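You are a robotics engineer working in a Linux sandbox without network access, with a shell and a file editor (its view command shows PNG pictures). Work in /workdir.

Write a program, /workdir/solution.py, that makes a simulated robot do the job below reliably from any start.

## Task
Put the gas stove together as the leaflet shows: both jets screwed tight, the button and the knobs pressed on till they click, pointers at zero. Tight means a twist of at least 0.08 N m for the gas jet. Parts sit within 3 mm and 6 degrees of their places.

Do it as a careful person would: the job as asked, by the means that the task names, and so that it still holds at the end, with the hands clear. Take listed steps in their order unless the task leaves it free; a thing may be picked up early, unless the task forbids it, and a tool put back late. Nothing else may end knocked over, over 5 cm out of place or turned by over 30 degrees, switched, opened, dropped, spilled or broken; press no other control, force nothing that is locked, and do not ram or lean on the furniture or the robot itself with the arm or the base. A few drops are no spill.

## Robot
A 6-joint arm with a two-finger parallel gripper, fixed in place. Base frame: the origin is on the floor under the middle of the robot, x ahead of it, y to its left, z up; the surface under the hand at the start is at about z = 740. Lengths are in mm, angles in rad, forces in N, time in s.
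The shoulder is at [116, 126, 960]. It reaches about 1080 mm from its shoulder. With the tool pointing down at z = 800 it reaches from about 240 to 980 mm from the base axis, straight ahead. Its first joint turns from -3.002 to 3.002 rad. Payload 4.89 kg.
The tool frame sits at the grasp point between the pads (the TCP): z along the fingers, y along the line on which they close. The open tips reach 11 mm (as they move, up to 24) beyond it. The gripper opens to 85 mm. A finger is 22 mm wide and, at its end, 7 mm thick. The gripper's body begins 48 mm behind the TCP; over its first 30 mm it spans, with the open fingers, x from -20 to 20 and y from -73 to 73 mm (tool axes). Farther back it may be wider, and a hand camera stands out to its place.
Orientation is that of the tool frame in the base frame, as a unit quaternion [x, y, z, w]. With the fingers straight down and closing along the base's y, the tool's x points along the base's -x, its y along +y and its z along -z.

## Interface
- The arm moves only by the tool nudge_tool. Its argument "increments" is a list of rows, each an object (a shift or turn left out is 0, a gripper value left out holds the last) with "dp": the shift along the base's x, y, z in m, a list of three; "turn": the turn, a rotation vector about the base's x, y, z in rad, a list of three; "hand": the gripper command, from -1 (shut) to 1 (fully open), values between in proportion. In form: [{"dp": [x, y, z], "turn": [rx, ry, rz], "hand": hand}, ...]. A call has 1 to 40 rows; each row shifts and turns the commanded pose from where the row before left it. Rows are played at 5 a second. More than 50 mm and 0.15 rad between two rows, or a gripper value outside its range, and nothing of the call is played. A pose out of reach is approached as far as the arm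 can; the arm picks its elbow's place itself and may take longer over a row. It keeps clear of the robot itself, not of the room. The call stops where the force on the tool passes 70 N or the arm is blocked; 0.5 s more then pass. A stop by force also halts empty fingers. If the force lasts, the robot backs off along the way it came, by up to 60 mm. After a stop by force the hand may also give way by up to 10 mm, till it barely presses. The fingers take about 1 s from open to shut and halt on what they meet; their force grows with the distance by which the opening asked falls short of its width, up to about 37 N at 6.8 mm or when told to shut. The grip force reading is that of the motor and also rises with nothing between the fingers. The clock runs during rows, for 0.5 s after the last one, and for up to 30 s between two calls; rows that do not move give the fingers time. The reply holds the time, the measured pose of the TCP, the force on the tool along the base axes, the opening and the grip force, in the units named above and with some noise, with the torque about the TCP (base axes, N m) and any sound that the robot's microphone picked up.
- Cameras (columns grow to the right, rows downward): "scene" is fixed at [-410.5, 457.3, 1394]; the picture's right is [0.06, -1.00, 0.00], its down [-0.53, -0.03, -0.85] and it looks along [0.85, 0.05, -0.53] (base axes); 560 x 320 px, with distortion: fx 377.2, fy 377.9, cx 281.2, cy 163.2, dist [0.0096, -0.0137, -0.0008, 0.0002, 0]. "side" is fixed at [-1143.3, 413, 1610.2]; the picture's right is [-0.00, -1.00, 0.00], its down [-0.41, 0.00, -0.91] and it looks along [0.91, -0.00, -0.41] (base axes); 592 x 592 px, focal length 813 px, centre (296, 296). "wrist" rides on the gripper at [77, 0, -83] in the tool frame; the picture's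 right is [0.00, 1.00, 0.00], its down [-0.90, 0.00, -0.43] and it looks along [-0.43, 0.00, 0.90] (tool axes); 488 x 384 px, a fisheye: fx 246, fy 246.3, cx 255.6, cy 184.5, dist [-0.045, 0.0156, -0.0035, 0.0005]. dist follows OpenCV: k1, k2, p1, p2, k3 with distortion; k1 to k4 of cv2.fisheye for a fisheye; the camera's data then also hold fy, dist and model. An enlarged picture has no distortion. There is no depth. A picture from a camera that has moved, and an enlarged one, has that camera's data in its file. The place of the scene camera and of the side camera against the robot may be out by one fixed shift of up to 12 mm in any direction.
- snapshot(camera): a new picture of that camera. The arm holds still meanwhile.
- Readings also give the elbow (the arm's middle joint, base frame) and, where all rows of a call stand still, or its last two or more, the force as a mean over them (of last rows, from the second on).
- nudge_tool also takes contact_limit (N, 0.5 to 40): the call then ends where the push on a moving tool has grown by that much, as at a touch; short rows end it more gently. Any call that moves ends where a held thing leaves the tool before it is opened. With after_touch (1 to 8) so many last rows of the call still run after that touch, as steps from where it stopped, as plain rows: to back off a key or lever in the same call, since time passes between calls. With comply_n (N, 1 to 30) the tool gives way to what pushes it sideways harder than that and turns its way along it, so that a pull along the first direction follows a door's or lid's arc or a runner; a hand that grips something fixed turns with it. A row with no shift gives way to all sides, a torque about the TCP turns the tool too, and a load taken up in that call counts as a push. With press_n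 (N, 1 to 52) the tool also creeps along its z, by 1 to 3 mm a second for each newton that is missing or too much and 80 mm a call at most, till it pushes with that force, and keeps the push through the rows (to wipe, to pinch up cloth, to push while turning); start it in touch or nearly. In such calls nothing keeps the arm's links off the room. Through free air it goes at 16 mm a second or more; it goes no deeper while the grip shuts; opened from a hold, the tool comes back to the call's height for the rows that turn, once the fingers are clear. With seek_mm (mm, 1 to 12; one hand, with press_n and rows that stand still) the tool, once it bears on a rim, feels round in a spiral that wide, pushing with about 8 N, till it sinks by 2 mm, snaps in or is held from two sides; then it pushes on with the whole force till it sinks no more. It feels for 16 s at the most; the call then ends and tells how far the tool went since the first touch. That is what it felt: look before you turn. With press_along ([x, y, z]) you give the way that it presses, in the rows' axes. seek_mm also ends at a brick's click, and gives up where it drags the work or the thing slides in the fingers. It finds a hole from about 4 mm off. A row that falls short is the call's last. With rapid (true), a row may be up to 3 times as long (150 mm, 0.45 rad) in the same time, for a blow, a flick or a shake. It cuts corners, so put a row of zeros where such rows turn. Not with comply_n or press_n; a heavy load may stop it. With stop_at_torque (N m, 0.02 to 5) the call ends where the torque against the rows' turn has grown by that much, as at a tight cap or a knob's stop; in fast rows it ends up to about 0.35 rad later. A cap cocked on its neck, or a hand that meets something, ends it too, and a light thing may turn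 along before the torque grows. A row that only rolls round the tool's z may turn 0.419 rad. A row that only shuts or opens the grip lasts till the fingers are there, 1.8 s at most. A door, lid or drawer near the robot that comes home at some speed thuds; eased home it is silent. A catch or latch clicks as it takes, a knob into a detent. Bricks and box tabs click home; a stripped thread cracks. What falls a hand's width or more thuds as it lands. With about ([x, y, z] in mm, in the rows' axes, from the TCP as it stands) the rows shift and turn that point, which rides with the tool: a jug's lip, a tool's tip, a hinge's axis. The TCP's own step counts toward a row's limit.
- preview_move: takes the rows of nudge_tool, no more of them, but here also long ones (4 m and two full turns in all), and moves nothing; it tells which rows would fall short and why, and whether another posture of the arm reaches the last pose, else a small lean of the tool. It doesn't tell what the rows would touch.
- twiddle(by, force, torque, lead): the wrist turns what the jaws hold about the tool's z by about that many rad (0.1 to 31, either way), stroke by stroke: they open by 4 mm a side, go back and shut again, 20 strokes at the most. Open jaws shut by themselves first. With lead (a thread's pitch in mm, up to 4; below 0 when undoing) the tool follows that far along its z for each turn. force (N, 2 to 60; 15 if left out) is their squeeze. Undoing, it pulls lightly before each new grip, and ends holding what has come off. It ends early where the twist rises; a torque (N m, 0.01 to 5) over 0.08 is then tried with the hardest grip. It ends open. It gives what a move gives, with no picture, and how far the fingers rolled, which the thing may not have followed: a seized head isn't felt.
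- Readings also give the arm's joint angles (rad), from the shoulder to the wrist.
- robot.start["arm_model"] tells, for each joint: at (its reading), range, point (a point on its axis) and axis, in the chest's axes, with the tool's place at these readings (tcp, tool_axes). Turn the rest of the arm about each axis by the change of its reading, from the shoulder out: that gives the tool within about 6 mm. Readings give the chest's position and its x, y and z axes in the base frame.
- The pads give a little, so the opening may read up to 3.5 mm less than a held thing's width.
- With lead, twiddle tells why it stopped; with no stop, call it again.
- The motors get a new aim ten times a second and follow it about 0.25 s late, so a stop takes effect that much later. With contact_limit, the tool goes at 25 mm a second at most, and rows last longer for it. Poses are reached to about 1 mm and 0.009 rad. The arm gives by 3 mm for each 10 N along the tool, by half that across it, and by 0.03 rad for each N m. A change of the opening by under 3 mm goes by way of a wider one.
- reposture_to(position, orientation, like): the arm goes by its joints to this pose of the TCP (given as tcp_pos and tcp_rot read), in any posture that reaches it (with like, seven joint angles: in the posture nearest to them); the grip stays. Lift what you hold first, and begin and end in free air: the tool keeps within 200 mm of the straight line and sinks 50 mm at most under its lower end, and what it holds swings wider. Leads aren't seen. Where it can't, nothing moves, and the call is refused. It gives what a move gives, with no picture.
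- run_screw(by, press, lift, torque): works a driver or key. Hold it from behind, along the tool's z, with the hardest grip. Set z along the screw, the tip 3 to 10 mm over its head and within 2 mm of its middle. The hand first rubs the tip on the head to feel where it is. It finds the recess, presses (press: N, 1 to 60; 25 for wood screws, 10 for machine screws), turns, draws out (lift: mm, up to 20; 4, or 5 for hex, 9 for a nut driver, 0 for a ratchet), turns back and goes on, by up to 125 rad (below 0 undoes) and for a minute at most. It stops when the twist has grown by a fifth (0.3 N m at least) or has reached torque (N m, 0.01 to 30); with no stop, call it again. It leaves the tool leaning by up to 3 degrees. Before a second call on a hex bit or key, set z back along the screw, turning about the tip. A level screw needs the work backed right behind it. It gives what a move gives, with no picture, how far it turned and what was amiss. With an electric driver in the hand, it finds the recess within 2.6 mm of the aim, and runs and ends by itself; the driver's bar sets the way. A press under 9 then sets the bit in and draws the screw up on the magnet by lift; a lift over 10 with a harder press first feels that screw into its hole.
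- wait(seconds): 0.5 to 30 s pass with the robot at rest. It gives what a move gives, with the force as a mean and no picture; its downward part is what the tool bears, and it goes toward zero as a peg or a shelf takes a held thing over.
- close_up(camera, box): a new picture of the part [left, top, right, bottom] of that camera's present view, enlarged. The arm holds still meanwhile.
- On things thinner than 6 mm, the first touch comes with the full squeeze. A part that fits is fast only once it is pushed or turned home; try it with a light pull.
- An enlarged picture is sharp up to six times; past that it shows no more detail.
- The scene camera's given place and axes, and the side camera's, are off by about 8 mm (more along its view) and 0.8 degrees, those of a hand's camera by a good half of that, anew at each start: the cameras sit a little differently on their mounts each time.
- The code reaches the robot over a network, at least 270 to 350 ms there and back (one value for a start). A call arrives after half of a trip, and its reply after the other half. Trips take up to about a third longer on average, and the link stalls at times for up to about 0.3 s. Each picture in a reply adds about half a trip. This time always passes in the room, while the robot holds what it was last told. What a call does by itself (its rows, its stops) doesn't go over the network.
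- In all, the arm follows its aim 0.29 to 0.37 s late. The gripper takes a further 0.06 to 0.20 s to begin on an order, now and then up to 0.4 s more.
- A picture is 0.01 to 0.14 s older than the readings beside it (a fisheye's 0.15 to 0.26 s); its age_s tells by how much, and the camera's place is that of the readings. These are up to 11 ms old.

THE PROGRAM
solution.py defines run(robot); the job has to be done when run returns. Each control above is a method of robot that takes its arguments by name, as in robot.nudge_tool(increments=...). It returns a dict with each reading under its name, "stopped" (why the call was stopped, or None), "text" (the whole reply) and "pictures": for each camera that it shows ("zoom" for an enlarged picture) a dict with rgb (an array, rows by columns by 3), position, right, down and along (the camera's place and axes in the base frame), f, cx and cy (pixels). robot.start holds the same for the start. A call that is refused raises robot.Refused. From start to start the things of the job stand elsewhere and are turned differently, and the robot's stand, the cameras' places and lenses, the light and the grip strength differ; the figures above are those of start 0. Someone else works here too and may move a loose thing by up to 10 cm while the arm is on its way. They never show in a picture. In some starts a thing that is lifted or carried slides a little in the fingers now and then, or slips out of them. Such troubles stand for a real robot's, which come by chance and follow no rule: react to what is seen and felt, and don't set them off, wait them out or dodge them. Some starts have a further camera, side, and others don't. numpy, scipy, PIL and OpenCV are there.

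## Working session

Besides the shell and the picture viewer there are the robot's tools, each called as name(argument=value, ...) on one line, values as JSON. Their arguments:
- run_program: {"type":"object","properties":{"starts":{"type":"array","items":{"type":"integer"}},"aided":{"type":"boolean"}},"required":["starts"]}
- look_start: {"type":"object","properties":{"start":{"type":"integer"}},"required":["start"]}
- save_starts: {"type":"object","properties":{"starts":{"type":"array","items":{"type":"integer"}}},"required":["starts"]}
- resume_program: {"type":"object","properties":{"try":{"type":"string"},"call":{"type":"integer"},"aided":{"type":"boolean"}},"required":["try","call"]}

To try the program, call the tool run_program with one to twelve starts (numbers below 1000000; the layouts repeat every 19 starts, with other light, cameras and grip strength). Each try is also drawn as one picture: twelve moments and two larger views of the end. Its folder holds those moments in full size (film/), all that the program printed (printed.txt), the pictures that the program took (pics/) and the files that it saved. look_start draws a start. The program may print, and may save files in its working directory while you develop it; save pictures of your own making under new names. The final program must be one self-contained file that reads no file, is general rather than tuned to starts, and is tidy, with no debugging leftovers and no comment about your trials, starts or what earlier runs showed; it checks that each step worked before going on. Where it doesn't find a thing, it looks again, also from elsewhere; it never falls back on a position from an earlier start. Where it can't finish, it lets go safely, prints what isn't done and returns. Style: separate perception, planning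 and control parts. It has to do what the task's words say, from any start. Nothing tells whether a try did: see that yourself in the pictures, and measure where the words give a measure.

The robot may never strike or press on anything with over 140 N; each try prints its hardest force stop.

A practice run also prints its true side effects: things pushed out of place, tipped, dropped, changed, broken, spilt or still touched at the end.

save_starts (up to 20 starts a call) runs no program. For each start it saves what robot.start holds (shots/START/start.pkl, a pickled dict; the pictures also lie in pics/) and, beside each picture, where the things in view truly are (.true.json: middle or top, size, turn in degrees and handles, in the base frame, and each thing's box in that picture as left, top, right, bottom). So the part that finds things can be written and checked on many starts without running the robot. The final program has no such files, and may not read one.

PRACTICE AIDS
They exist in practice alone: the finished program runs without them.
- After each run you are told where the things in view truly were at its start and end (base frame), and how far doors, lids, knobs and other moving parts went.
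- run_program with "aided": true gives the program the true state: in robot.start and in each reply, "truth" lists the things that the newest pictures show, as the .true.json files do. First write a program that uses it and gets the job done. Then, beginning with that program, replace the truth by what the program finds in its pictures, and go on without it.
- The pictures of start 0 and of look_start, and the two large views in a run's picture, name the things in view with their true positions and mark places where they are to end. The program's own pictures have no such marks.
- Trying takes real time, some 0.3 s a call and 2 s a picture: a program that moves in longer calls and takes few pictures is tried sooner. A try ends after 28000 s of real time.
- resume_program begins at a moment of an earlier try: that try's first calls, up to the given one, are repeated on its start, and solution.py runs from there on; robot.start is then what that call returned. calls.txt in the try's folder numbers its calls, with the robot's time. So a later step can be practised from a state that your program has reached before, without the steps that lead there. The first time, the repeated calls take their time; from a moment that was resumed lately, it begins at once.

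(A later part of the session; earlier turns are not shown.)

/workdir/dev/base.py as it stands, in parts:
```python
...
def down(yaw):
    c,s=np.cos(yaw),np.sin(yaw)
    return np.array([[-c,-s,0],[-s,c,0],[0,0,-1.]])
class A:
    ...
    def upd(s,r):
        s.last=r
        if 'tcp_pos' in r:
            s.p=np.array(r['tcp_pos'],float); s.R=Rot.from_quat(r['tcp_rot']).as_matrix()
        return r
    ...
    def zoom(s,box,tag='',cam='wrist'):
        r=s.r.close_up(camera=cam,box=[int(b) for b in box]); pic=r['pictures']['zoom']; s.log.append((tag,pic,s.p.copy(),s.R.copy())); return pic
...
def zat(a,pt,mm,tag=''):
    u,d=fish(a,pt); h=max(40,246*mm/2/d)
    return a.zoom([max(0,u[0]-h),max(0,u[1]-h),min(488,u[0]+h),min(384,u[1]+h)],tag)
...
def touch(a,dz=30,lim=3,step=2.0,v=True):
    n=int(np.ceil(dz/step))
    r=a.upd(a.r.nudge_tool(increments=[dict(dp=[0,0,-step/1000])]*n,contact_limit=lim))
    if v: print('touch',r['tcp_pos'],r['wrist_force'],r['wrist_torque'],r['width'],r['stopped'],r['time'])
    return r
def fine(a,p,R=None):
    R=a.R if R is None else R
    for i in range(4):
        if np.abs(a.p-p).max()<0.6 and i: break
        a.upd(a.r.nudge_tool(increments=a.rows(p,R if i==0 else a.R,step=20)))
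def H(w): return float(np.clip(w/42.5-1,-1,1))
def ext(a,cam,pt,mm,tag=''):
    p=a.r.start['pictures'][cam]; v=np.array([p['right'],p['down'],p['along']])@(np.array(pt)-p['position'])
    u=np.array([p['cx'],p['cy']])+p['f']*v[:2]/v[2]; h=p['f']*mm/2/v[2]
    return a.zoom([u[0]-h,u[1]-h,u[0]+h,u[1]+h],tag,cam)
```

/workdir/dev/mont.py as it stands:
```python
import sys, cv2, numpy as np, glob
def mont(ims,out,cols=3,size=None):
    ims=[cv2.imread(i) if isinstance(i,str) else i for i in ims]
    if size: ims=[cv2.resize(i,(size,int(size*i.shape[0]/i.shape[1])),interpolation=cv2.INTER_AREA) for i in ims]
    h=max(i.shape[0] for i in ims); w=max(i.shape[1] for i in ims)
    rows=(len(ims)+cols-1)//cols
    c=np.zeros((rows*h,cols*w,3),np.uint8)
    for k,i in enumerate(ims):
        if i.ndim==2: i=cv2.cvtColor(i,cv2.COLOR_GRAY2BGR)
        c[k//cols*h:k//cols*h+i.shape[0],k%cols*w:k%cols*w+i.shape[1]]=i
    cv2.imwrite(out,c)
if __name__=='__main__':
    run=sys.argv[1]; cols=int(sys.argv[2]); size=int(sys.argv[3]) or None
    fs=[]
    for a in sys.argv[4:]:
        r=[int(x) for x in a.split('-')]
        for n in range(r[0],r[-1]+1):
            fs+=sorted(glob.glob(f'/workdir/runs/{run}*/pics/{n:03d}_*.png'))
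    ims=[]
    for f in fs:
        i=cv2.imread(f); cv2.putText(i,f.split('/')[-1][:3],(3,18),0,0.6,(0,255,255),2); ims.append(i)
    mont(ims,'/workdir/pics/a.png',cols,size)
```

run_program(starts=[0])

```text
start 0: the program ran to its end; ended at 366 s after 210 calls; force stops 0; side effects: none; picture: runs/006_start0/film.png
truly, at the start (base frame, mm): gas stove body middle [527.0, 476.0, 775.0], turned -47.0 degrees; drip dish middle [389.0, 709.0, 749.0], turned -42.0 degrees; mixer tube middle [286.0, 556.0, 760.0], turned 157.0 degrees; large flame crown middle [146.0, 642.0, 752.0], turned 115.0 degrees; large burner cap middle [362.0, 356.0, 747.0], turned -82.0 degrees; lower pan bar middle [286.0, 800.0, 793.0], turned 50.0 degrees; upper pan bar middle [255.0, 825.0, 793.0], turned 50.0 degrees; drip dish middle [788.0, 374.0, 749.0], turned -46.0 degrees; mixer tube middle [459.0, 230.0, 760.0], turned 89.0 degrees; small flame crown middle [844.0, 115.0, 752.0], turned -178.0 degrees; small burner cap middle [633.0, 134.0, 747.0], turned -33.0 degrees; lower pan bar middle [837.0, 279.0, 793.0], turned 42.0 degrees; upper pan bar middle [864.0, 249.0, 793.0], turned 42.0 degrees; gas jet middle [288.0, 455.0, 748.0], turned 13.0 degrees; stove knob middle [307.0, 634.0, 753.0], turned -53.0 degrees; gas jet middle [378.0, 252.0, 748.0], turned 139.0 degrees
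truly, at the end (base frame, mm): gas stove body middle [527.0, 476.0, 775.0], turned -47.0 degrees; drip dish middle [389.0, 709.0, 749.0], turned -42.0 degrees; mixer tube middle [284.0, 556.0, 760.0], turned 156.0 degrees; large flame crown middle [146.0, 642.0, 752.0], turned 115.0 degrees; large burner cap middle [362.0, 356.0, 747.0], turned -82.0 degrees; lower pan bar middle [286.0, 798.0, 793.0], turned 50.0 degrees; upper pan bar middle [256.0, 825.0, 793.0], turned 50.0 degrees; drip dish middle [788.0, 374.0, 749.0], turned -46.0 degrees; mixer tube middle [459.0, 230.0, 760.0], turned 89.0 degrees; small flame crown middle [844.0, 115.0, 752.0], turned -178.0 degrees; small burner cap middle [633.0, 134.0, 747.0], turned -33.0 degrees; lower pan bar middle [837.0, 279.0, 793.0], turned 42.0 degrees; upper pan bar middle [864.0, 249.0, 793.0], turned 42.0 degrees; gas jet middle [289.0, 455.0, 748.0], turned 14.0 degrees; stove knob middle [309.0, 634.0, 753.0], turned -53.0 degrees; gas jet middle [378.0, 252.0, 748.0], turned 139.0 degrees
0.9 0.4 0.9] rot [0. 0. 0.] None F [-1.4, 0.3, -0.2] t 303.5
[0.13, -0.03, -0.33]
go [ 200.  480. 1030.] err [-1.4 -0.1  0.2] rot [ 0.0014 -0.0014 -0.0028] None F [-0.9, 0.1, 0.1] t 308.3
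go [ 200.  480. 1030.] err [-1.1 -1.  -0.1] rot [ 0.0019 -0.0008 -0.0005] None F [0.0, 0.1, -0.6] t 311.9
go [ 200.  480. 1030.] err [0.6 0.2 0.2] rot [-0.0017  0.0033  0.0011] None F [-0.2, -0.2, 0.0] t 314.6
go [ 286  556 1000] err [-0.6  0.3 -0.9] rot [0.0037 0.0015 0.0012] None F [-0.5, -0.8, 0.4] t 318.3
go [285.2 555.9 818.3] err [ 1.3 -0.4  0.7] rot [ 0.0015 -0.0037  0.0031] None F [-0.2, 0.4, -0.4] t 320.4
touch [283.5, 555.7, 788.2] [0.6, 0.3, 0.5] [0.01, -0.03, 0.01] 29.3 stopped in row 9: the force on the tool changed by as much as was asked; the commanded pose now lies on the row's line, as far along as the tool got 324.8
('hand', 0.12941176470588234, 47.7, 0.0, [-0.4, 0.8, -0.5], [283.5, 555.8, 788.2])
go [286 556 920] err [-0.4 -0.1 -1.8] rot [ 0.0007 -0.0019 -0.    ] None F [-1.2, 0.2, 0.8] t 328.2
('hand', -0.43529411764705883, 24.0, 0.1, [-0.4, 0.4, -0.5], [285.6, 556.2, 918.4])
go [286 800 920] err [0.1 0.3 1.4] rot [-0.0008  0.0018  0.001 ] None F [-0.7, -0.1, -0.6] t 332.2
go [286.  800.  895.6] err [0.4  0.5  0.28] rot [ 0.0027 -0.001  -0.    ] None F [-0.1, -0.4, -0.3] t 333.5
touch [287.4, 798.9, 849.8] [0.4, -0.3, -0.4] [-0.02, -0.01, 0.01] 24.0 None 337.9
('hand', -1, 5.7, 36.3, [-0.7, -0.2, -0.3], [287.0, 799.1, 849.7])
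go [287.  799.1 879.7] err [-0.5 -0.3  0.2] rot [ 0.0008 -0.0018 -0.    ] None F [-0.9, 0.1, -1.3] t 342.1
go [ 286  800 1000] err [-0.8 -0.9 -0.9] rot [-0.0081 -0.0016  0.0018] None F [-0.6, -0.3, -2.1] t 343.7
[0.09, 0.09, -2.03]
go [ 200.  480. 1030.] err [1.2 1.1 2. ] rot [ 0.0057 -0.     -0.0028] None F [0.2, -0.4, -1.3] t 348.9
go [ 200.  480. 1030.] err [-0.7 -0.3 -0.9] rot [-0.0023 -0.      0.0021] None F [-0.1, 0.1, -1.7] t 350.9
go [ 286  800 1000] err [-0.9 -0.6 -0.3] rot [-0.0008  0.0018  0.001 ] None F [0.4, -0.3, -2.5] t 354.2
go [287.  799.1 879.7] err [-0.2  0.9  0.9] rot [-0.0008  0.0018  0.001 ] None F [0.6, 0.0, -2.4] t 356.0
touch [286.5, 798.7, 849.9] [0.3, -0.1, -0.1] [0.0, 0.03, -0.01] 5.7 stopped in row 9: the force on the tool changed by as much as was asked; the commanded pose now lies on the row's line, as far along as the tool got 363.1
('hand', -0.43529411764705883, 24.3, 0.1, [-0.2, 0.9, 0.0], [286.5, 798.7, 849.8])
go [286 800 920] err [-1.3 -0.1  0. ] rot [0. 0. 0.] None F [0.0, -0.3, -0.5] t 366.2
```

```bash
cd /workdir; grep -v '^go' runs/006*/printed.txt;  ls runs/006*/pics/*.png | sed 's#.*/##' | tr '\n' ' '
```

```text
('hand', 1.0, 85.3, 0.1, [-0.5, 0.8, 0.1], [272.8, 308.7, 785.6])
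touch [274.3, 308.5, 750.9] [0.8, 0.5, 1.9] [0.02, 0.03, -0.02] 85.3 stopped in row 13: the force on the tool changed by as much as was asked; the commanded pose now lies on the row's line, as far along as the tool got 37.3
[274.3, 308.5, 751.0] [0.56, -0.35, 0.87]
('hand', 0.6470588235294117, 70.3, 0.1, [-0.4, 0.5, -0.7], [273.9, 308.9, 765.5])
touch [273.5, 307.9, 756.2] [0.2, 0.1, 0.8] [0.02, 0.02, 0.05] 70.3 stopped in row 10: the force on the tool changed by as much as was asked; the commanded pose now lies on the row's line, as far along as the tool got 46.0
[273.4, 307.9, 756.2] [0.25, -0.18, 0.83]
('hand', 0.3647058823529412, 58.5, 0.0, [-0.5, 0.0, -0.2], [273.3, 307.8, 771.6])
touch [274.7, 307.3, 759.3] [-1.4, -0.3, 1.1] [0.04, 0.06, -0.01] 58.5 stopped in row 9: the force on the tool changed by as much as was asked; the commanded pose now lies on the row's line, as far along as the tool got 54.5
[273.4, 307.2, 759.4] [0.13, -0.13, 0.33]
('hand', 0.03529411764705892, 44.5, 0.1, [-0.1, -0.7, -0.3], [274.3, 307.2, 775.2])
touch [273.9, 309.5, 761.9] [-0.6, -0.5, 0.8] [0.0, -0.03, 0.01] 44.5 stopped in row 7: the force on the tool changed by as much as was asked; the commanded pose now lies on the row's line, as far along as the tool got 62.5
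[274.0, 309.4, 761.9] [-0.1, -0.01, 0.33]
('hand', -0.2941176470588235, 30.5, 0.0, [0.3, -0.6, 0.8], [274.0, 308.5, 777.2])
touch [273.2, 308.5, 763.6] [0.4, 0.9, -0.8] [0.0, 0.01, -0.04] 30.5 stopped in row 6: the force on the tool changed by as much as was asked; the commanded pose now lies on the row's line, as far along as the tool got 70.1
[273.1, 308.5, 763.6] [0.0, 0.31, -0.06]
('hand', -0.6235294117647059, 16.2, 0.1, [-0.5, 1.2, 0.4], [272.9, 308.3, 778.8])
touch [273.8, 307.8, 764.2] [-0.3, 0.5, 0.7] [-0.04, -0.03, 0.03] 16.2 stopped in row 6: the force on the tool changed by as much as was asked; the commanded pose now lies on the row's line, as far along as the tool got 78.0
[273.8, 307.8, 764.3] [-0.11, -0.05, -0.03]
('hand', -1.0, 0.0, 26.6, [0.4, 0.4, -0.6], [272.7, 307.6, 778.2])
touch [274.2, 307.9, 763.9] [0.8, -0.2, 0.0] [0.04, -0.03, 0.0] 0.0 stopped in row 7: the force on the tool changed by as much as was asked; the commanded pose now lies on the row's line, as far along as the tool got 86.0
[274.2, 307.8, 763.9] [-0.08, -0.15, 0.15]
touch [534.4, 482.4, 810.0] [0.7, 0.4, 0.7] [0.01, -0.02, 0.0] 0.0 stopped in row 8: the force on the tool changed by as much as was asked; the commanded pose now lies on the row's line, as far along as the tool got 96.8
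time: 96.8
tcp_pos: [534.4, 482.4, 810.0]
tcp_rot: [-0.367, 0.93, -0.002, 0.001]
wrist_force: [0.7, 0.4, 0.7]
wrist_torque: [0.01, -0.02, 0.0]
width: 0.0
finger_force: 26.5
joint angles: [0.595, 0.653, 0.0, 1.597, 2.248, 1.574, -0.157]
elbow: [269.3, 153.8, 1298.6]
joints allow a turn about the tool's z of: [3.142, -2.793]
chest position: [-0.2, 0.1, 959.8]
chest axes: [[1.0, 0.0, 0.0], [0.0, 1.0, 0.0], [0.0, 0.0, 1.0]]
stopped in row 8: the force on the tool changed by as much as was asked; the commanded pose now lies on the row's line, as far along as the tool got
[534.4, 482.4, 810.0] [0.16, 0.26, 0.03]
('hand', 0.7882352941176471, 76.0, 0.0, [0.0, 0.4, 0.3], [533.2, 483.1, 919.6])
touch [147.0, 642.8, 771.0] [0.4, -0.2, -0.1] [0.01, 0.0, 0.03] 76.0 None 111.4
('hand', -1, 57.1, 36.9, [0.0, -0.4, -0.4], [147.1, 642.8, 771.1])
[-0.01, -0.13, -1.78]
touch [147.3, 642.9, 771.5] [-0.8, 0.0, -1.3] [0.0, -0.02, -0.01] 57.1 stopped in row 9: the force on the tool changed by as much as was asked; the commanded pose now lies on the row's line, as far along as the tool got 142.4
('hand', 0.7882352941176471, 75.8, 0.2, [0.3, 0.5, 0.8], [147.4, 643.0, 771.7])
('hand', 0.7882352941176471, 75.8, 0.2, [-0.3, 0.3, -0.4], [146.2, 642.7, 918.9])
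touch [362.3, 356.7, 764.2] [0.2, 0.4, -0.5] [-0.05, 0.03, 0.03] 75.8 None 159.9
('hand', -1, 57.1, 36.2, [0.1, 0.6, 0.7], [362.3, 356.7, 764.2])
[0.02, -0.02, -2.25]
touch [362.2, 356.8, 764.4] [-0.8, 0.0, 0.5] [-0.1, 0.04, 0.0] 57.1 None 190.3
('hand', 0.7882352941176471, 76.8, 0.2, [1.0, -0.2, -0.6], [362.1, 356.8, 763.2])
('hand', -0.388235294117647, 25.8, 0.1, [-0.3, -0.4, 0.2], [362.6, 354.4, 918.9])
touch [307.2, 633.5, 782.1] [0.4, 0.6, 0.7] [0.02, 0.01, -0.03] 25.8 None 207.3
('hand', -1, 8.1, 37.4, [-0.2, 0.0, -0.2], [307.1, 633.4, 782.1])
[0.05, 0.04, -0.13]
touch [308.2, 633.9, 781.9] [0.2, -0.8, 1.3] [0.01, 0.01, 0.01] 8.1 stopped in row 9: the force on the tool changed by as much as was asked; the commanded pose now lies on the row's line, as far along as the tool got 236.0
('hand', -0.388235294117647, 26.0, 0.1, [-1.0, 0.9, -0.5], [308.2, 633.9, 782.0])
('hand', -0.19999999999999996, 34.0, 0.0, [0.6, -0.2, 0.5], [307.2, 634.2, 920.7])
touch [289.4, 455.1, 766.1] [0.1, -0.3, 0.0] [-0.01, 0.04, 0.0] 34.0 None 253.2
('hand', -1, 17.9, 36.7, [-0.5, -0.2, 0.3], [289.4, 455.0, 766.2])
[-0.25, -0.02, -0.17]
touch [289.3, 455.2, 766.4] [-0.3, -0.1, -0.5] [-0.02, -0.01, 0.02] 17.9 stopped in row 9: the force on the tool changed by as much as was asked; the commanded pose now lies on the row's line, as far along as the tool got 284.2
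('hand', -0.19999999999999996, 34.3, 0.0, [0.0, -0.2, 0.3], [289.4, 455.2, 766.5])
('hand', 0.12941176470588234, 48.2, 0.2, [0.3, 0.1, 0.6], [287.8, 457.4, 920.5])
touch [285.2, 556.0, 788.3] [-0.3, 0.1, -0.9] [0.01, 0.02, 0.0] 48.2 None 297.3
('hand', -1, 29.3, 36.6, [-0.6, -0.1, 1.3], [285.2, 555.9, 788.3])
[0.13, -0.03, -0.33]
touch [283.5, 555.7, 788.2] [0.6, 0.3, 0.5] [0.01, -0.03, 0.01] 29.3 stopped in row 9: the force on the tool changed by as much as was asked; the commanded pose now lies on the row's line, as far along as the tool got 324.8
('hand', 0.12941176470588234, 47.7, 0.0, [-0.4, 0.8, -0.5], [283.5, 555.8, 788.2])
('hand', -0.43529411764705883, 24.0, 0.1, [-0.4, 0.4, -0.5], [285.6, 556.2, 918.4])
touch [287.4, 798.9, 849.8] [0.4, -0.3, -0.4] [-0.02, -0.01, 0.01] 24.0 None 337.9
('hand', -1, 5.7, 36.3, [-0.7, -0.2, -0.3], [287.0, 799.1, 849.7])
[0.09, 0.09, -2.03]
touch [286.5, 798.7, 849.9] [0.3, -0.1, -0.1] [0.0, 0.03, -0.01] 5.7 stopped in row 9: the force on the tool changed by as much as was asked; the commanded pose now lies on the row's line, as far along as the tool got 363.1
('hand', -0.43529411764705883, 24.3, 0.1, [-0.2, 0.9, 0.0], [286.5, 798.7, 849.8])
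000_scene.png 000_side.png 000_wrist.png 005_wrist.png 006_zoom.png 009_wrist.png 011_zoom.png 014_wrist.png 015_zoom.png 019_zoom.png 023_zoom.png 087_zoom.png 092_zoom.png 096_zoom.png 098_zoom.png 120_zoom.png 125_zoom.png 128_zoom.png 130_zoom.png 150_zoom.png 155_zoom.png 158_zoom.png 160_zoom.png 180_zoom.png 184_zoom.png 188_zoom.png 190_zoom.png 207_zoom.png 212_zoom.png 215_zoom.png 217_zoom.png 232_zoom.png 236_zoom.png 239_zoom.png 
```

```bash
cd /workdir; python3 dev/mont.py 006 4 0 1-23; cp pics/a.png pics/b.png;  python3 dev/mont.py 006 6 330 80-240
```

```text
(no output)
```

View /workdir/pics/b.png

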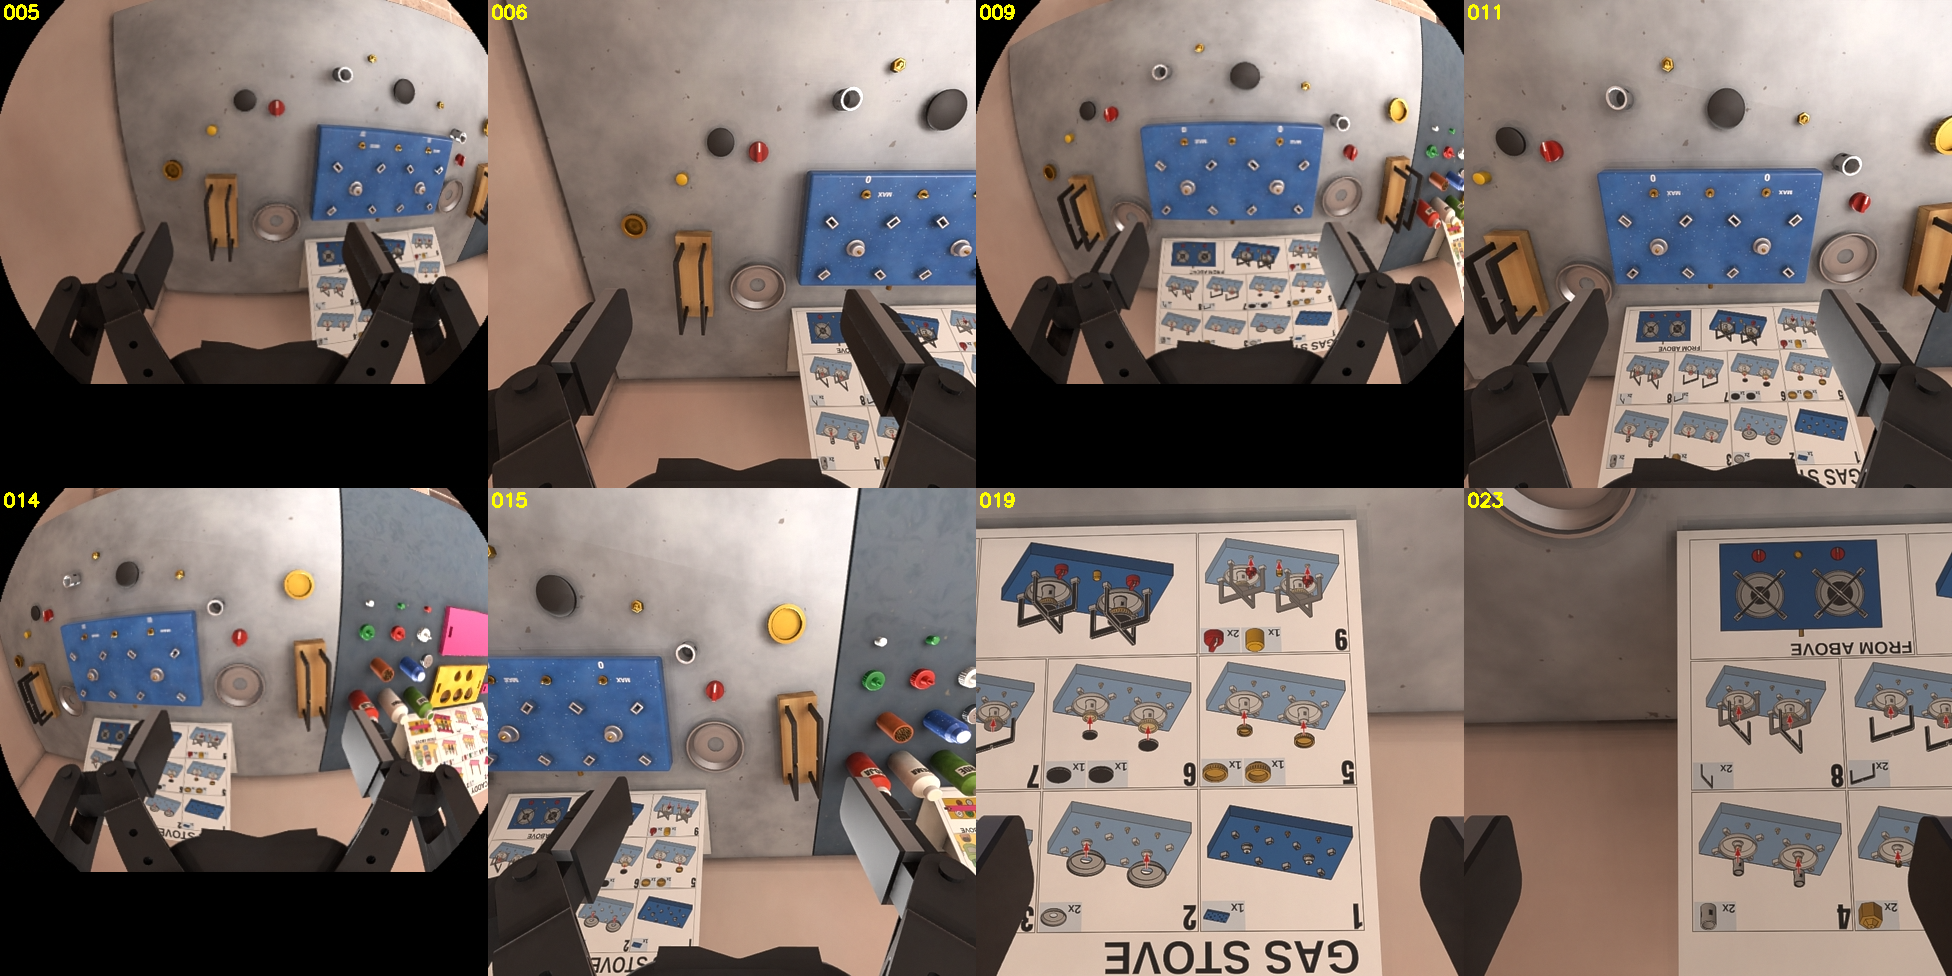

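View /workdir/pics/a.png

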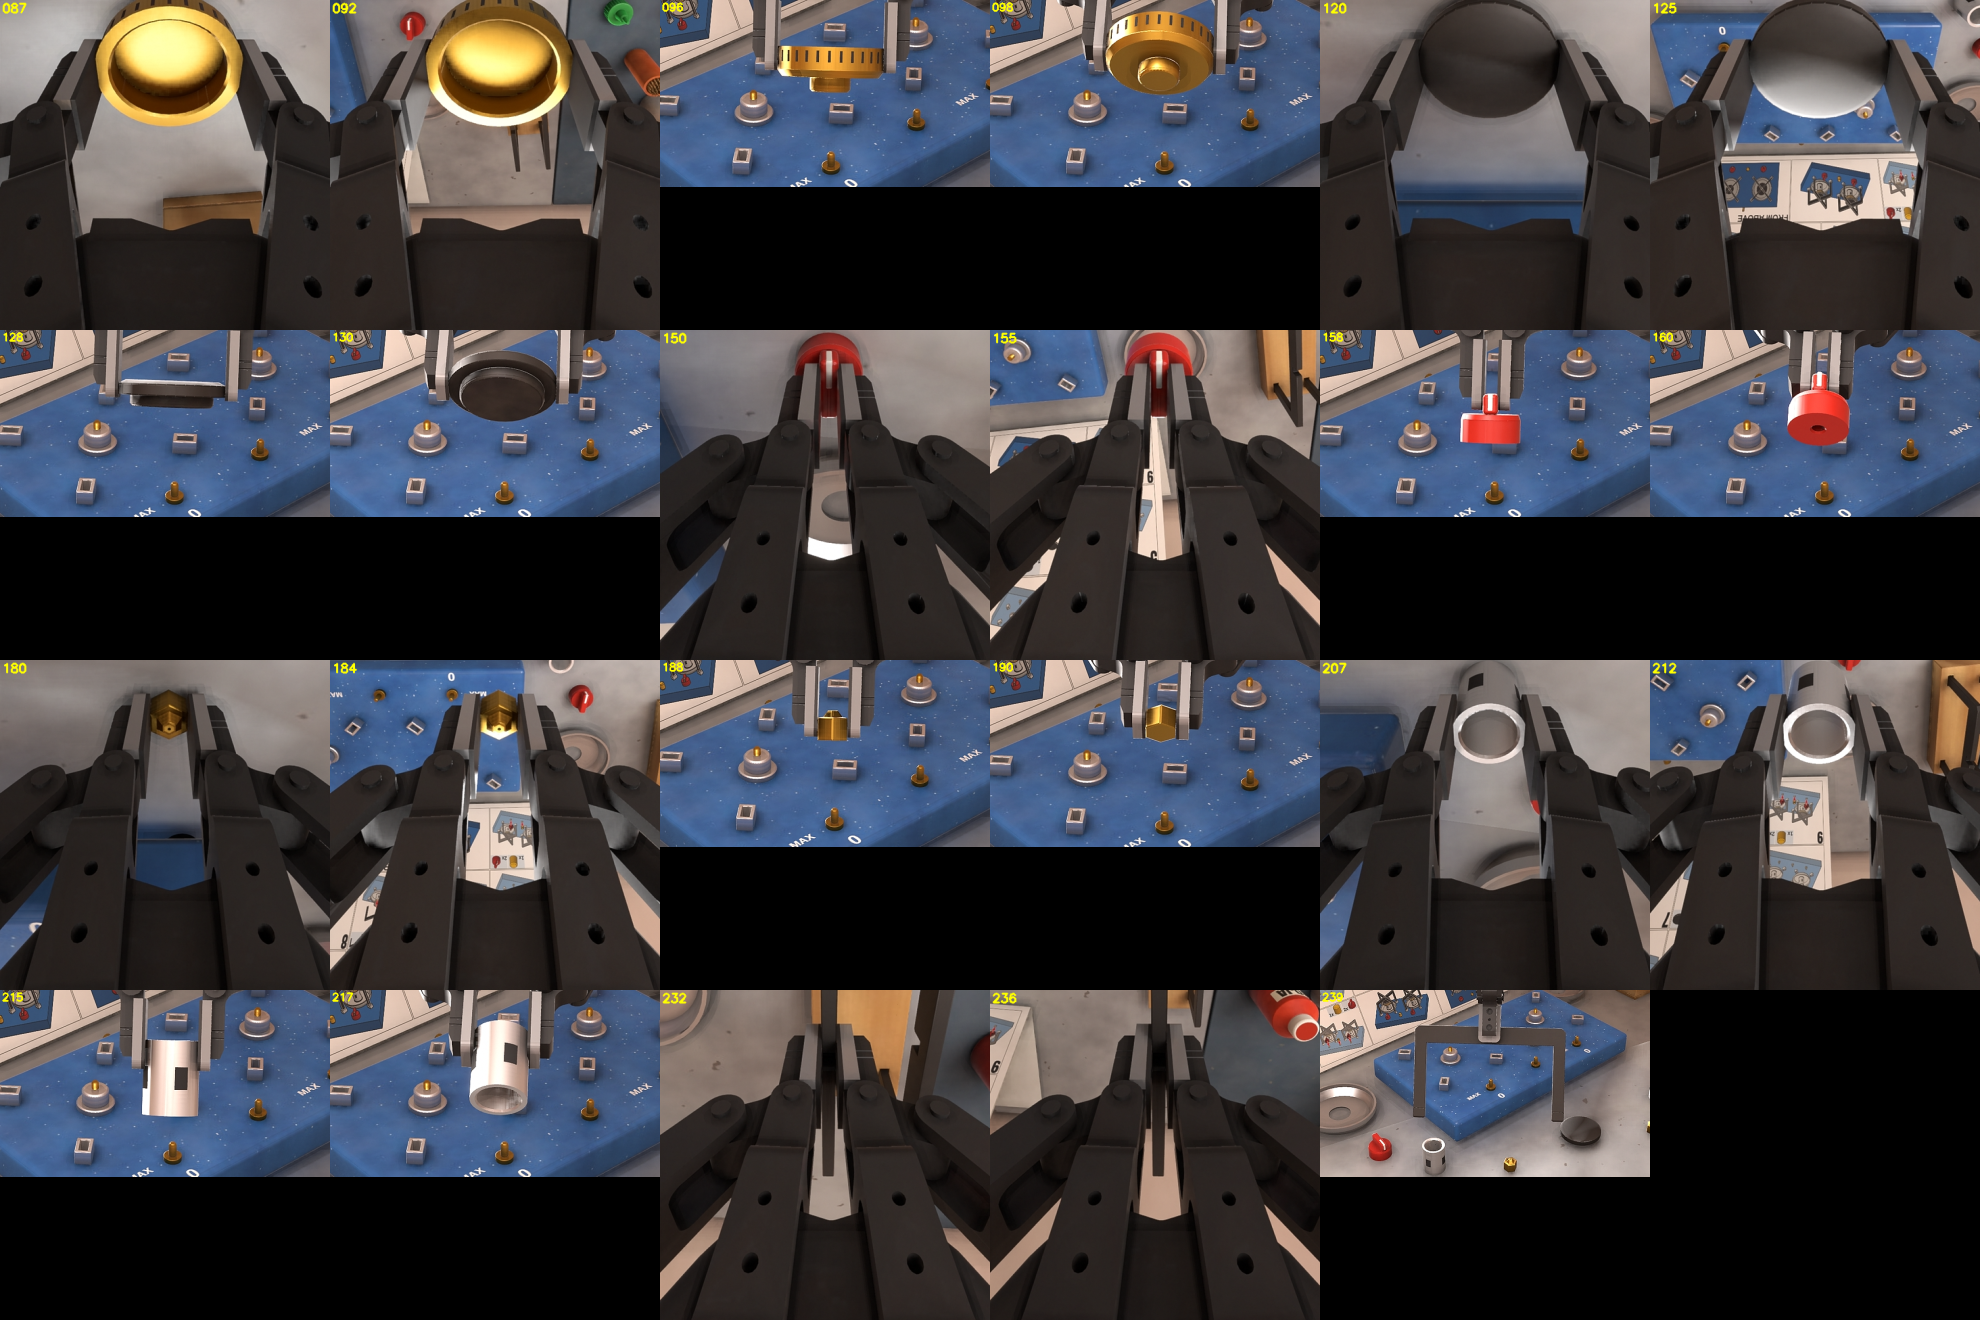

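```bash
cd /workdir; python3 - <<'E'
import cv2, numpy as np, sys
sys.path.insert(0,'dev'); from mont import mont
p='runs/006_start0/pics/'
a=cv2.imread(p+'023_zoom.png')[::-1,::-1]; b=cv2.imread(p+'019_zoom.png')[::-1,::-1]
r=lambda i,s: cv2.resize(i,None,fx=s,fy=s,interpolation=cv2.INTER_CUBIC)
c=cv2.imread('runs/002_start0/pics/005_zoom.png')
mont([r(c[60:440,40:560],1.9),r(b[300:470,90:488],2.4),r(cv2.imread(p+'239_zoom.png')[30:260,100:340],3),r(cv2.imread(p+'096_zoom.png')[40:200,160:440],3)],'pics/a.png',2)
E
```

```text
(no output)
```

View /workdir/pics/a.png

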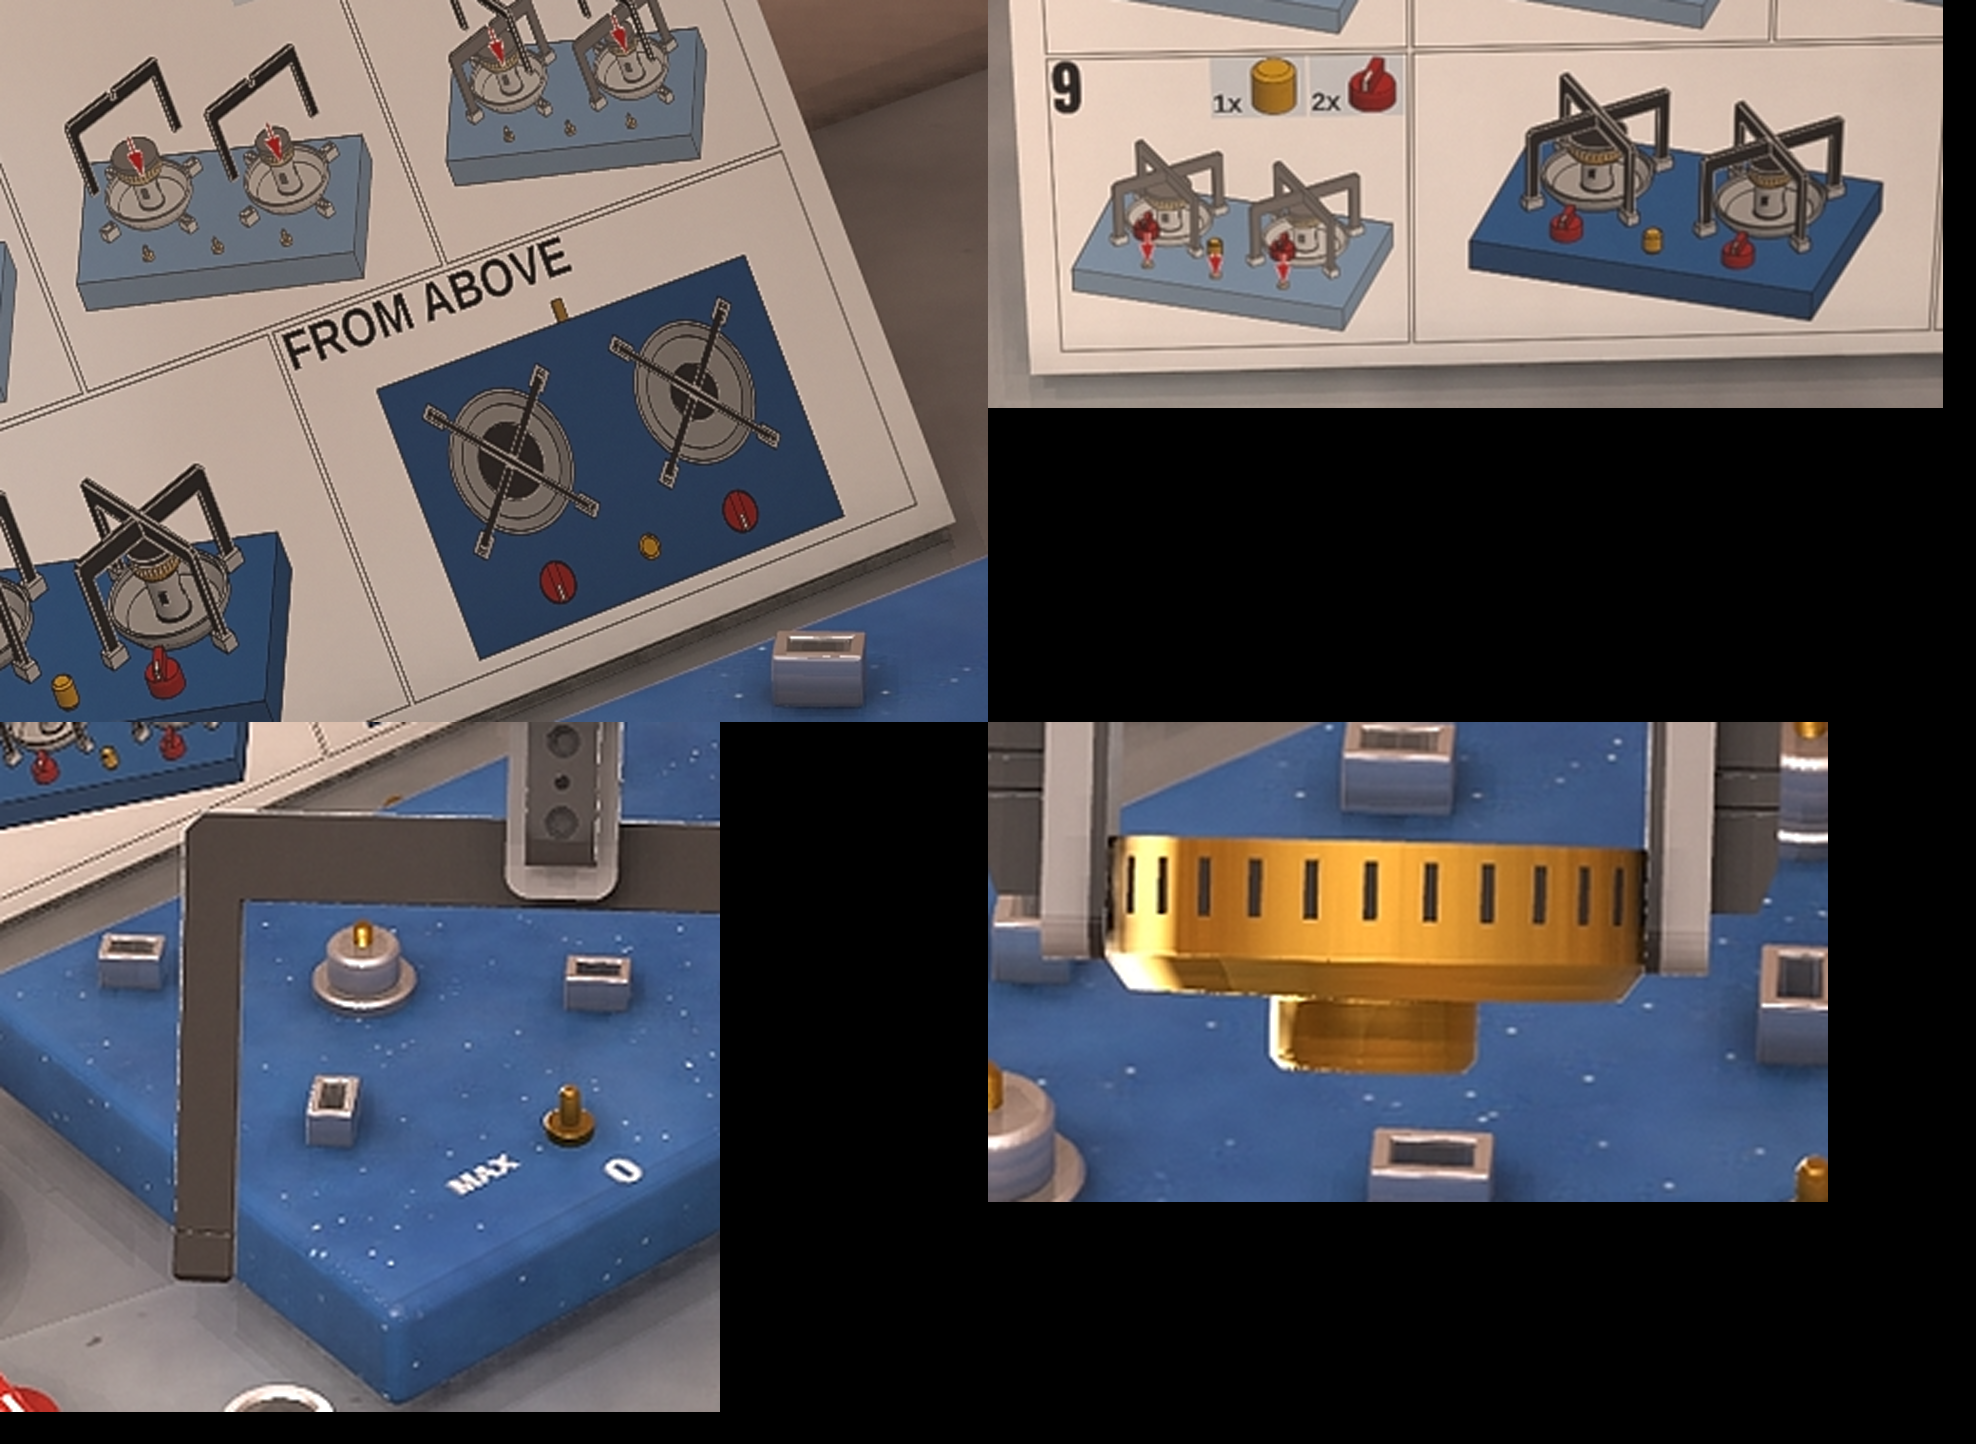

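```bash
cd /workdir && cat >> dev/base.py <<'E'
def tip(w): return np.interp(w,[0,16,30,44,58,70,85],[24,24.2,23.6,22,19.4,16.4,11.1])
def short(r,tag=''):
    ex=[l for l in r['text'].split('\n') if not l.startswith(('time','tcp_','wrist_','width','finger_f','joint','elbow','chest'))]
    print(tag,'t',r['time'],r['tcp_pos'],'F',r['wrist_force'],'T',r['wrist_torque'],'w',r['width'],r['finger_force'],'|'.join(ex)[:400])
class Q(A):
    def go(s,p,R=None,step=45.,**k):
        R=s.R if R is None else R
        rows=s.rows(p,R,step)
        for i in range(0,len(rows),40): r=s.upd(s.r.nudge_tool(increments=rows[i:i+40],**k))
        if r['stopped']: short(r,'go')
        return r
    def hand(s,h):
        return s.upd(s.r.nudge_tool(increments=[dict(hand=h)]))
    def n(s,rows,tag='',**k):
        r=s.upd(s.r.nudge_tool(increments=rows,**k)); short(r,tag); return r
BIAS=np.array([0.3,0.7,0])
y0=np.radians(42.85)
ex=np.array([np.cos(y0-np.pi/2),np.sin(y0-np.pi/2),0]); ey=np.array([np.cos(y0),np.sin(y0),0])
O=np.array([527,476,0.])+ex*-0.5+ey*14.2-BIAS
S=lambda u,v,z: O+ex*u+ey*v+[0,0,z]
def pick(a,pt,yaw,w,zt,clear=18,tag=''):
    P=np.array([*pt,zt+tip(w)])-BIAS; R=down(yaw)
    a.hand(H(w+clear)); a.go([*pt,960],R); a.go(P+[0,0,30]); fine(a,P+[0,0,25],R); touch(a,20,6,4,False); fine(a,P)
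    r=a.hand(-1); short(r,tag+' grip'); d=a.p-P
    a.go(a.p+[0,0,30],step=10); a.go([*pt,960]); return d
E
cat > dev/e5.py <<'E'
def run(robot):
    a=Q(robot)
    a.go([623,0,1080],down(y0))
    # dish
    for u,c in ((-90,[389,709]),(90,[788,374])):
        g=-ex if u<0 else ex
        g=ex if u<0 else -ex
        d=pick(a,(np.array([*c,0])+g*53)[:2],y0,3,753,10,'dish')
        short(a.upd(robot.wait(seconds=1)),'held'); a.zoom([55,80,455,380]); ext(a,'side',a.p-[0,0,30]-g*53,160)
        P=S(u,0,786+13+24)+g*53+d
        a.go([*P[:2],960]); a.go(P+[0,0,35]); fine(a,P+[0,0,28],down(y0)); print((a.p-P).round(1))
        short(touch(a,32,3,2,False),'touch'); print((a.p-P).round(1)); ext(a,'side',S(u,0,800),160)
        if a.p[2]-P[2]>1.5:
            a.n([{}]*3,'seek',press_n=6,seek_mm=3); print((a.p-P).round(1))
        a.hand(H(13)); a.go(a.p+[0,0,40],step=10); a.go([*P[:2],900]); zat(a,S(u,0,790),130)
    # jet
    for u,c in ((-90,[288,455]),(90,[378,252])):
        d=pick(a,c,y0,18,743,14,'jet')
        P=S(u,0,802+3+24.1)+d
        a.go([*P[:2],960]); a.go(P+[0,0,25]); fine(a,P+[0,0,14],down(y0)); print((a.p-P).round(1))
        short(touch(a,16,3,1,False),'touch'); print((a.p-P).round(1)); ext(a,'side',S(u,0,810),60)
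        if u>0:
            a.n([{}]*3,'press',press_n=5); print((a.p-P).round(1))
        for k in range(3):
            r=a.upd(robot.twiddle(by=25,force=20,torque=0.12,lead=1.0)); short(r,'twiddle'); print((a.p-P).round(1)); ext(a,'side',S(u,0,810),60)
            if r['stopped']: break
        a.hand(H(32)); a.go(a.p+[0,0,40],step=10); a.go([*P[:2],960],down(y0))
E
cat dev/base.py dev/e5.py > solution.py
```

```text
(no output)
```

run_program(starts=[0])

```text
start 0: the program ran to its end; ended at 288 s after 100 calls; force stops 0; side effects: none; picture: runs/007_start0/film.png
truly, at the start (base frame, mm): gas stove body middle [527.0, 476.0, 775.0], turned -47.0 degrees; drip dish middle [389.0, 709.0, 749.0], turned -42.0 degrees; mixer tube middle [286.0, 556.0, 760.0], turned 157.0 degrees; large flame crown middle [146.0, 642.0, 752.0], turned 115.0 degrees; large burner cap middle [362.0, 356.0, 747.0], turned -82.0 degrees; lower pan bar middle [286.0, 800.0, 793.0], turned 50.0 degrees; upper pan bar middle [255.0, 825.0, 793.0], turned 50.0 degrees; drip dish middle [788.0, 374.0, 749.0], turned -46.0 degrees; mixer tube middle [459.0, 230.0, 760.0], turned 89.0 degrees; small flame crown middle [844.0, 115.0, 752.0], turned -178.0 degrees; small burner cap middle [633.0, 134.0, 747.0], turned -33.0 degrees; lower pan bar middle [837.0, 279.0, 793.0], turned 42.0 degrees; upper pan bar middle [864.0, 249.0, 793.0], turned 42.0 degrees; gas jet middle [288.0, 455.0, 748.0], turned 13.0 degrees; stove knob middle [307.0, 634.0, 753.0], turned -53.0 degrees; gas jet middle [378.0, 252.0, 748.0], turned 139.0 degrees
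truly, at the end (base frame, mm): gas stove body middle [527.0, 476.0, 775.0], turned -47.0 degrees; drip dish middle [475.0, 552.0, 795.0], turned -42.0 degrees; mixer tube middle [286.0, 556.0, 760.0], turned 157.0 degrees; large flame crown middle [146.0, 642.0, 752.0], turned 115.0 degrees; large burner cap middle [362.0, 356.0, 747.0], turned -82.0 degrees; lower pan bar middle [286.0, 800.0, 793.0], turned 50.0 degrees; upper pan bar middle [255.0, 825.0, 793.0], turned 50.0 degrees; drip dish middle [599.0, 419.0, 795.0], turned -48.0 degrees; mixer tube middle [459.0, 230.0, 760.0], turned 89.0 degrees; small flame crown middle [844.0, 115.0, 752.0], turned -178.0 degrees; small burner cap middle [633.0, 134.0, 747.0], turned -33.0 degrees; lower pan bar middle [837.0, 279.0, 793.0], turned 42.0 degrees; upper pan bar middle [864.0, 249.0, 793.0], turned 42.0 degrees; gas jet middle [475.0, 551.0, 814.0], turned 73.0 degrees; stove knob middle [307.0, 634.0, 753.0], turned -53.0 degrees; gas jet middle [598.0, 420.0, 811.0], turned 146.0 degrees
ouch: [-1.1, 0.9, 0.3]|stopped in row 3: it sank and bears again, or is held from two sides; the commanded pose is now the measured one
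[-1.6  0.8  2.2]
dish grip t 64.5 [751.3, 412.1, 777.0] F [0.2, -0.7, 0.3] T [-0.08, -0.06, 0.02] w 7.1 36.2 mean force: [0.09, 0.06, 0.43]
held t 69.9 [751.9, 413.1, 959.6] F [0.8, 0.6, 0.1] T [0.03, 0.04, 0.0] w 6.8 37.1 mean force: [0.37, -0.13, -0.78]
[ 0.5  0.4 27.9]
touch t 79.7 [562.2, 459.9, 828.1] F [1.2, -1.6, -0.3] T [-0.12, -0.04, 0.01] w 6.4 36.4 stopped in row 13: the force on the tool changed by as much as was asked; the commanded pose now lies on the row's line, as far along as the tool got
[0.6 1.8 5.1]
seek t 88.2 [564.8, 458.1, 824.9] F [-1.1, 0.9, 0.7] T [0.01, -0.07, -0.07] w 6.4 36.4 mean force: [0.5, -1.26, 4.9]|the tool went since the first touch: [2.9, -2.2, -2.4]|stopped in row 3: it sank and bears again, or is held from two sides; the commanded pose is now the measured one
[ 3.2 -0.   1.9]
jet grip t 110.2 [287.9, 454.7, 766.9] F [-0.2, -0.4, -0.6] T [-0.02, 0.0, 0.01] w 18.1 36.6 mean force: [0.01, -0.06, 0.43]
[ 0.3  0.1 13.9]
touch t 122.7 [477.0, 550.7, 836.9] F [0.1, 0.5, 0.1] T [0.02, 0.01, -0.02] w 18.1 36.9 stopped in row 8: the force on the tool changed by as much as was asked; the commanded pose now lies on the row's line, as far along as the tool got
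[ 1.2 -1.   8. ]
twiddle t 156.3 [474.5, 551.3, 845.7] F [-0.5, 0.1, 0.1] T [-0.02, 0.02, 0.02] w 0.0 26.9 mean force: [0.27, -0.04, 1.39]|fingers rolled: 5.76|strokes: 3|stopped: the grip shut on nothing
[-1.3 -0.4 16.8]
jet grip t 178.5 [377.9, 251.2, 767.4] F [-0.7, -0.1, 0.2] T [0.0, 0.02, -0.03] w 17.5 37.0 mean force: [0.02, 0.08, 0.16]
[ 0.1  0.5 13.4]
touch t 191.8 [598.3, 420.3, 836.4] F [-0.1, -0.3, 0.7] T [-0.05, -0.02, 0.02] w 17.5 36.5 stopped in row 11: the force on the tool changed by as much as was asked; the commanded pose now lies on the row's line, as far along as the tool got
[0.1 1.1 7. ]
press t 194.1 [598.0, 419.6, 833.4] F [-1.2, -2.2, 0.4] T [0.0, -0.01, -0.04] w 17.5 36.4 mean force: [-0.99, -1.95, 1.07]
[-0.2  0.4  4. ]
twiddle t 259.6 [598.8, 420.0, 830.2] F [0.0, -0.4, 0.2] T [-0.01, -0.01, 0.02] w 26.1 0.1 mean force: [0.1, -0.19, 0.07]|fingers rolled: 18.675|strokes: 7
[0.6 0.8 0.8]
twiddle t 281.6 [598.7, 420.1, 830.5] F [-0.3, -1.0, -0.9] T [-0.01, -0.04, 0.0] w 26.1 0.2 mean force: [0.1, -0.14, -0.09]|fingers rolled: 0.0|strokes: 2|stopped: the twist at the wrist rose to the torque asked for
[0.5 0.9 1.1]
```

```bash
cd /workdir; cat runs/007*/printed.txt | head -24;  python3 dev/mont.py 007 5 380 1-300; tail -1 runs/007*/calls.txt
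```

```text
dish grip t 22.4 [425.1, 670.1, 777.2] F [1.0, -0.2, 0.6] T [0.02, 0.01, -0.01] w 6.7 36.6 mean force: [0.09, 0.08, 0.45]
held t 27.9 [425.5, 670.6, 959.2] F [0.5, -0.5, -0.1] T [-0.05, -0.03, -0.02] w 6.2 35.7 mean force: [0.04, 0.15, -0.94]
[-0.1  0.3 27.7]
touch t 39.0 [512.3, 512.5, 828.5] F [-1.4, 0.6, 0.3] T [-0.01, 0.06, 0.0] w 6.2 35.5 stopped in row 15: the force on the tool changed by as much as was asked; the commanded pose now lies on the row's line, as far along as the tool got
[ 0.3 -0.6  5.3]
seek t 45.8 [510.4, 513.9, 825.4] F [-1.4, -1.3, 1.0] T [0.08, 0.06, 0.11] w 6.2 35.5 mean force: [-2.43, 0.15, 4.33]|the tool went since the first touch: [-1.1, 0.9, 0.3]|stopped in row 3: it sank and bears again, or is held from two sides; the commanded pose is now the measured one
[-1.6  0.8  2.2]
dish grip t 64.5 [751.3, 412.1, 777.0] F [0.2, -0.7, 0.3] T [-0.08, -0.06, 0.02] w 7.1 36.2 mean force: [0.09, 0.06, 0.43]
held t 69.9 [751.9, 413.1, 959.6] F [0.8, 0.6, 0.1] T [0.03, 0.04, 0.0] w 6.8 37.1 mean force: [0.37, -0.13, -0.78]
[ 0.5  0.4 27.9]
touch t 79.7 [562.2, 459.9, 828.1] F [1.2, -1.6, -0.3] T [-0.12, -0.04, 0.01] w 6.4 36.4 stopped in row 13: the force on the tool changed by as much as was asked; the commanded pose now lies on the row's line, as far along as the tool got
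[0.6 1.8 5.1]
seek t 88.2 [564.8, 458.1, 824.9] F [-1.1, 0.9, 0.7] T [0.01, -0.07, -0.07] w 6.4 36.4 mean force: [0.5, -1.26, 4.9]|the tool went since the first touch: [2.9, -2.2, -2.4]|stopped in row 3: it sank and bears again, or is held from two sides; the commanded pose is now the measured one
[ 3.2 -0.   1.9]
jet grip t 110.2 [287.9, 454.7, 766.9] F [-0.2, -0.4, -0.6] T [-0.02, 0.0, 0.01] w 18.1 36.6 mean force: [0.01, -0.06, 0.43]
[ 0.3  0.1 13.9]
touch t 122.7 [477.0, 550.7, 836.9] F [0.1, 0.5, 0.1] T [0.02, 0.01, -0.02] w 18.1 36.9 stopped in row 8: the force on the tool changed by as much as was asked; the commanded pose now lies on the row's line, as far along as the tool got
[ 1.2 -1.   8. ]
twiddle t 156.3 [474.5, 551.3, 845.7] F [-0.5, 0.1, 0.1] T [-0.02, 0.02, 0.02] w 0.0 26.9 mean force: [0.27, -0.04, 1.39]|fingers rolled: 5.76|strokes: 3|stopped: the grip shut on nothing
[-1.3 -0.4 16.8]
jet grip t 178.5 [377.9, 251.2, 767.4] F [-0.7, -0.1, 0.2] T [0.0, 0.02, -0.03] w 17.5 37.0 mean force: [0.02, 0.08, 0.16]
[ 0.1  0.5 13.4]
touch t 191.8 [598.3, 420.3, 836.4] F [-0.1, -0.3, 0.7] T [-0.05, -0.02, 0.02] w 17.5 36.5 stopped in row 11: the force on the tool changed by as much as was asked; the commanded pose now lies on the row's line, as far along as the tool got
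[0.1 1.1 7. ]
100 287.3 s nudge_tool
```

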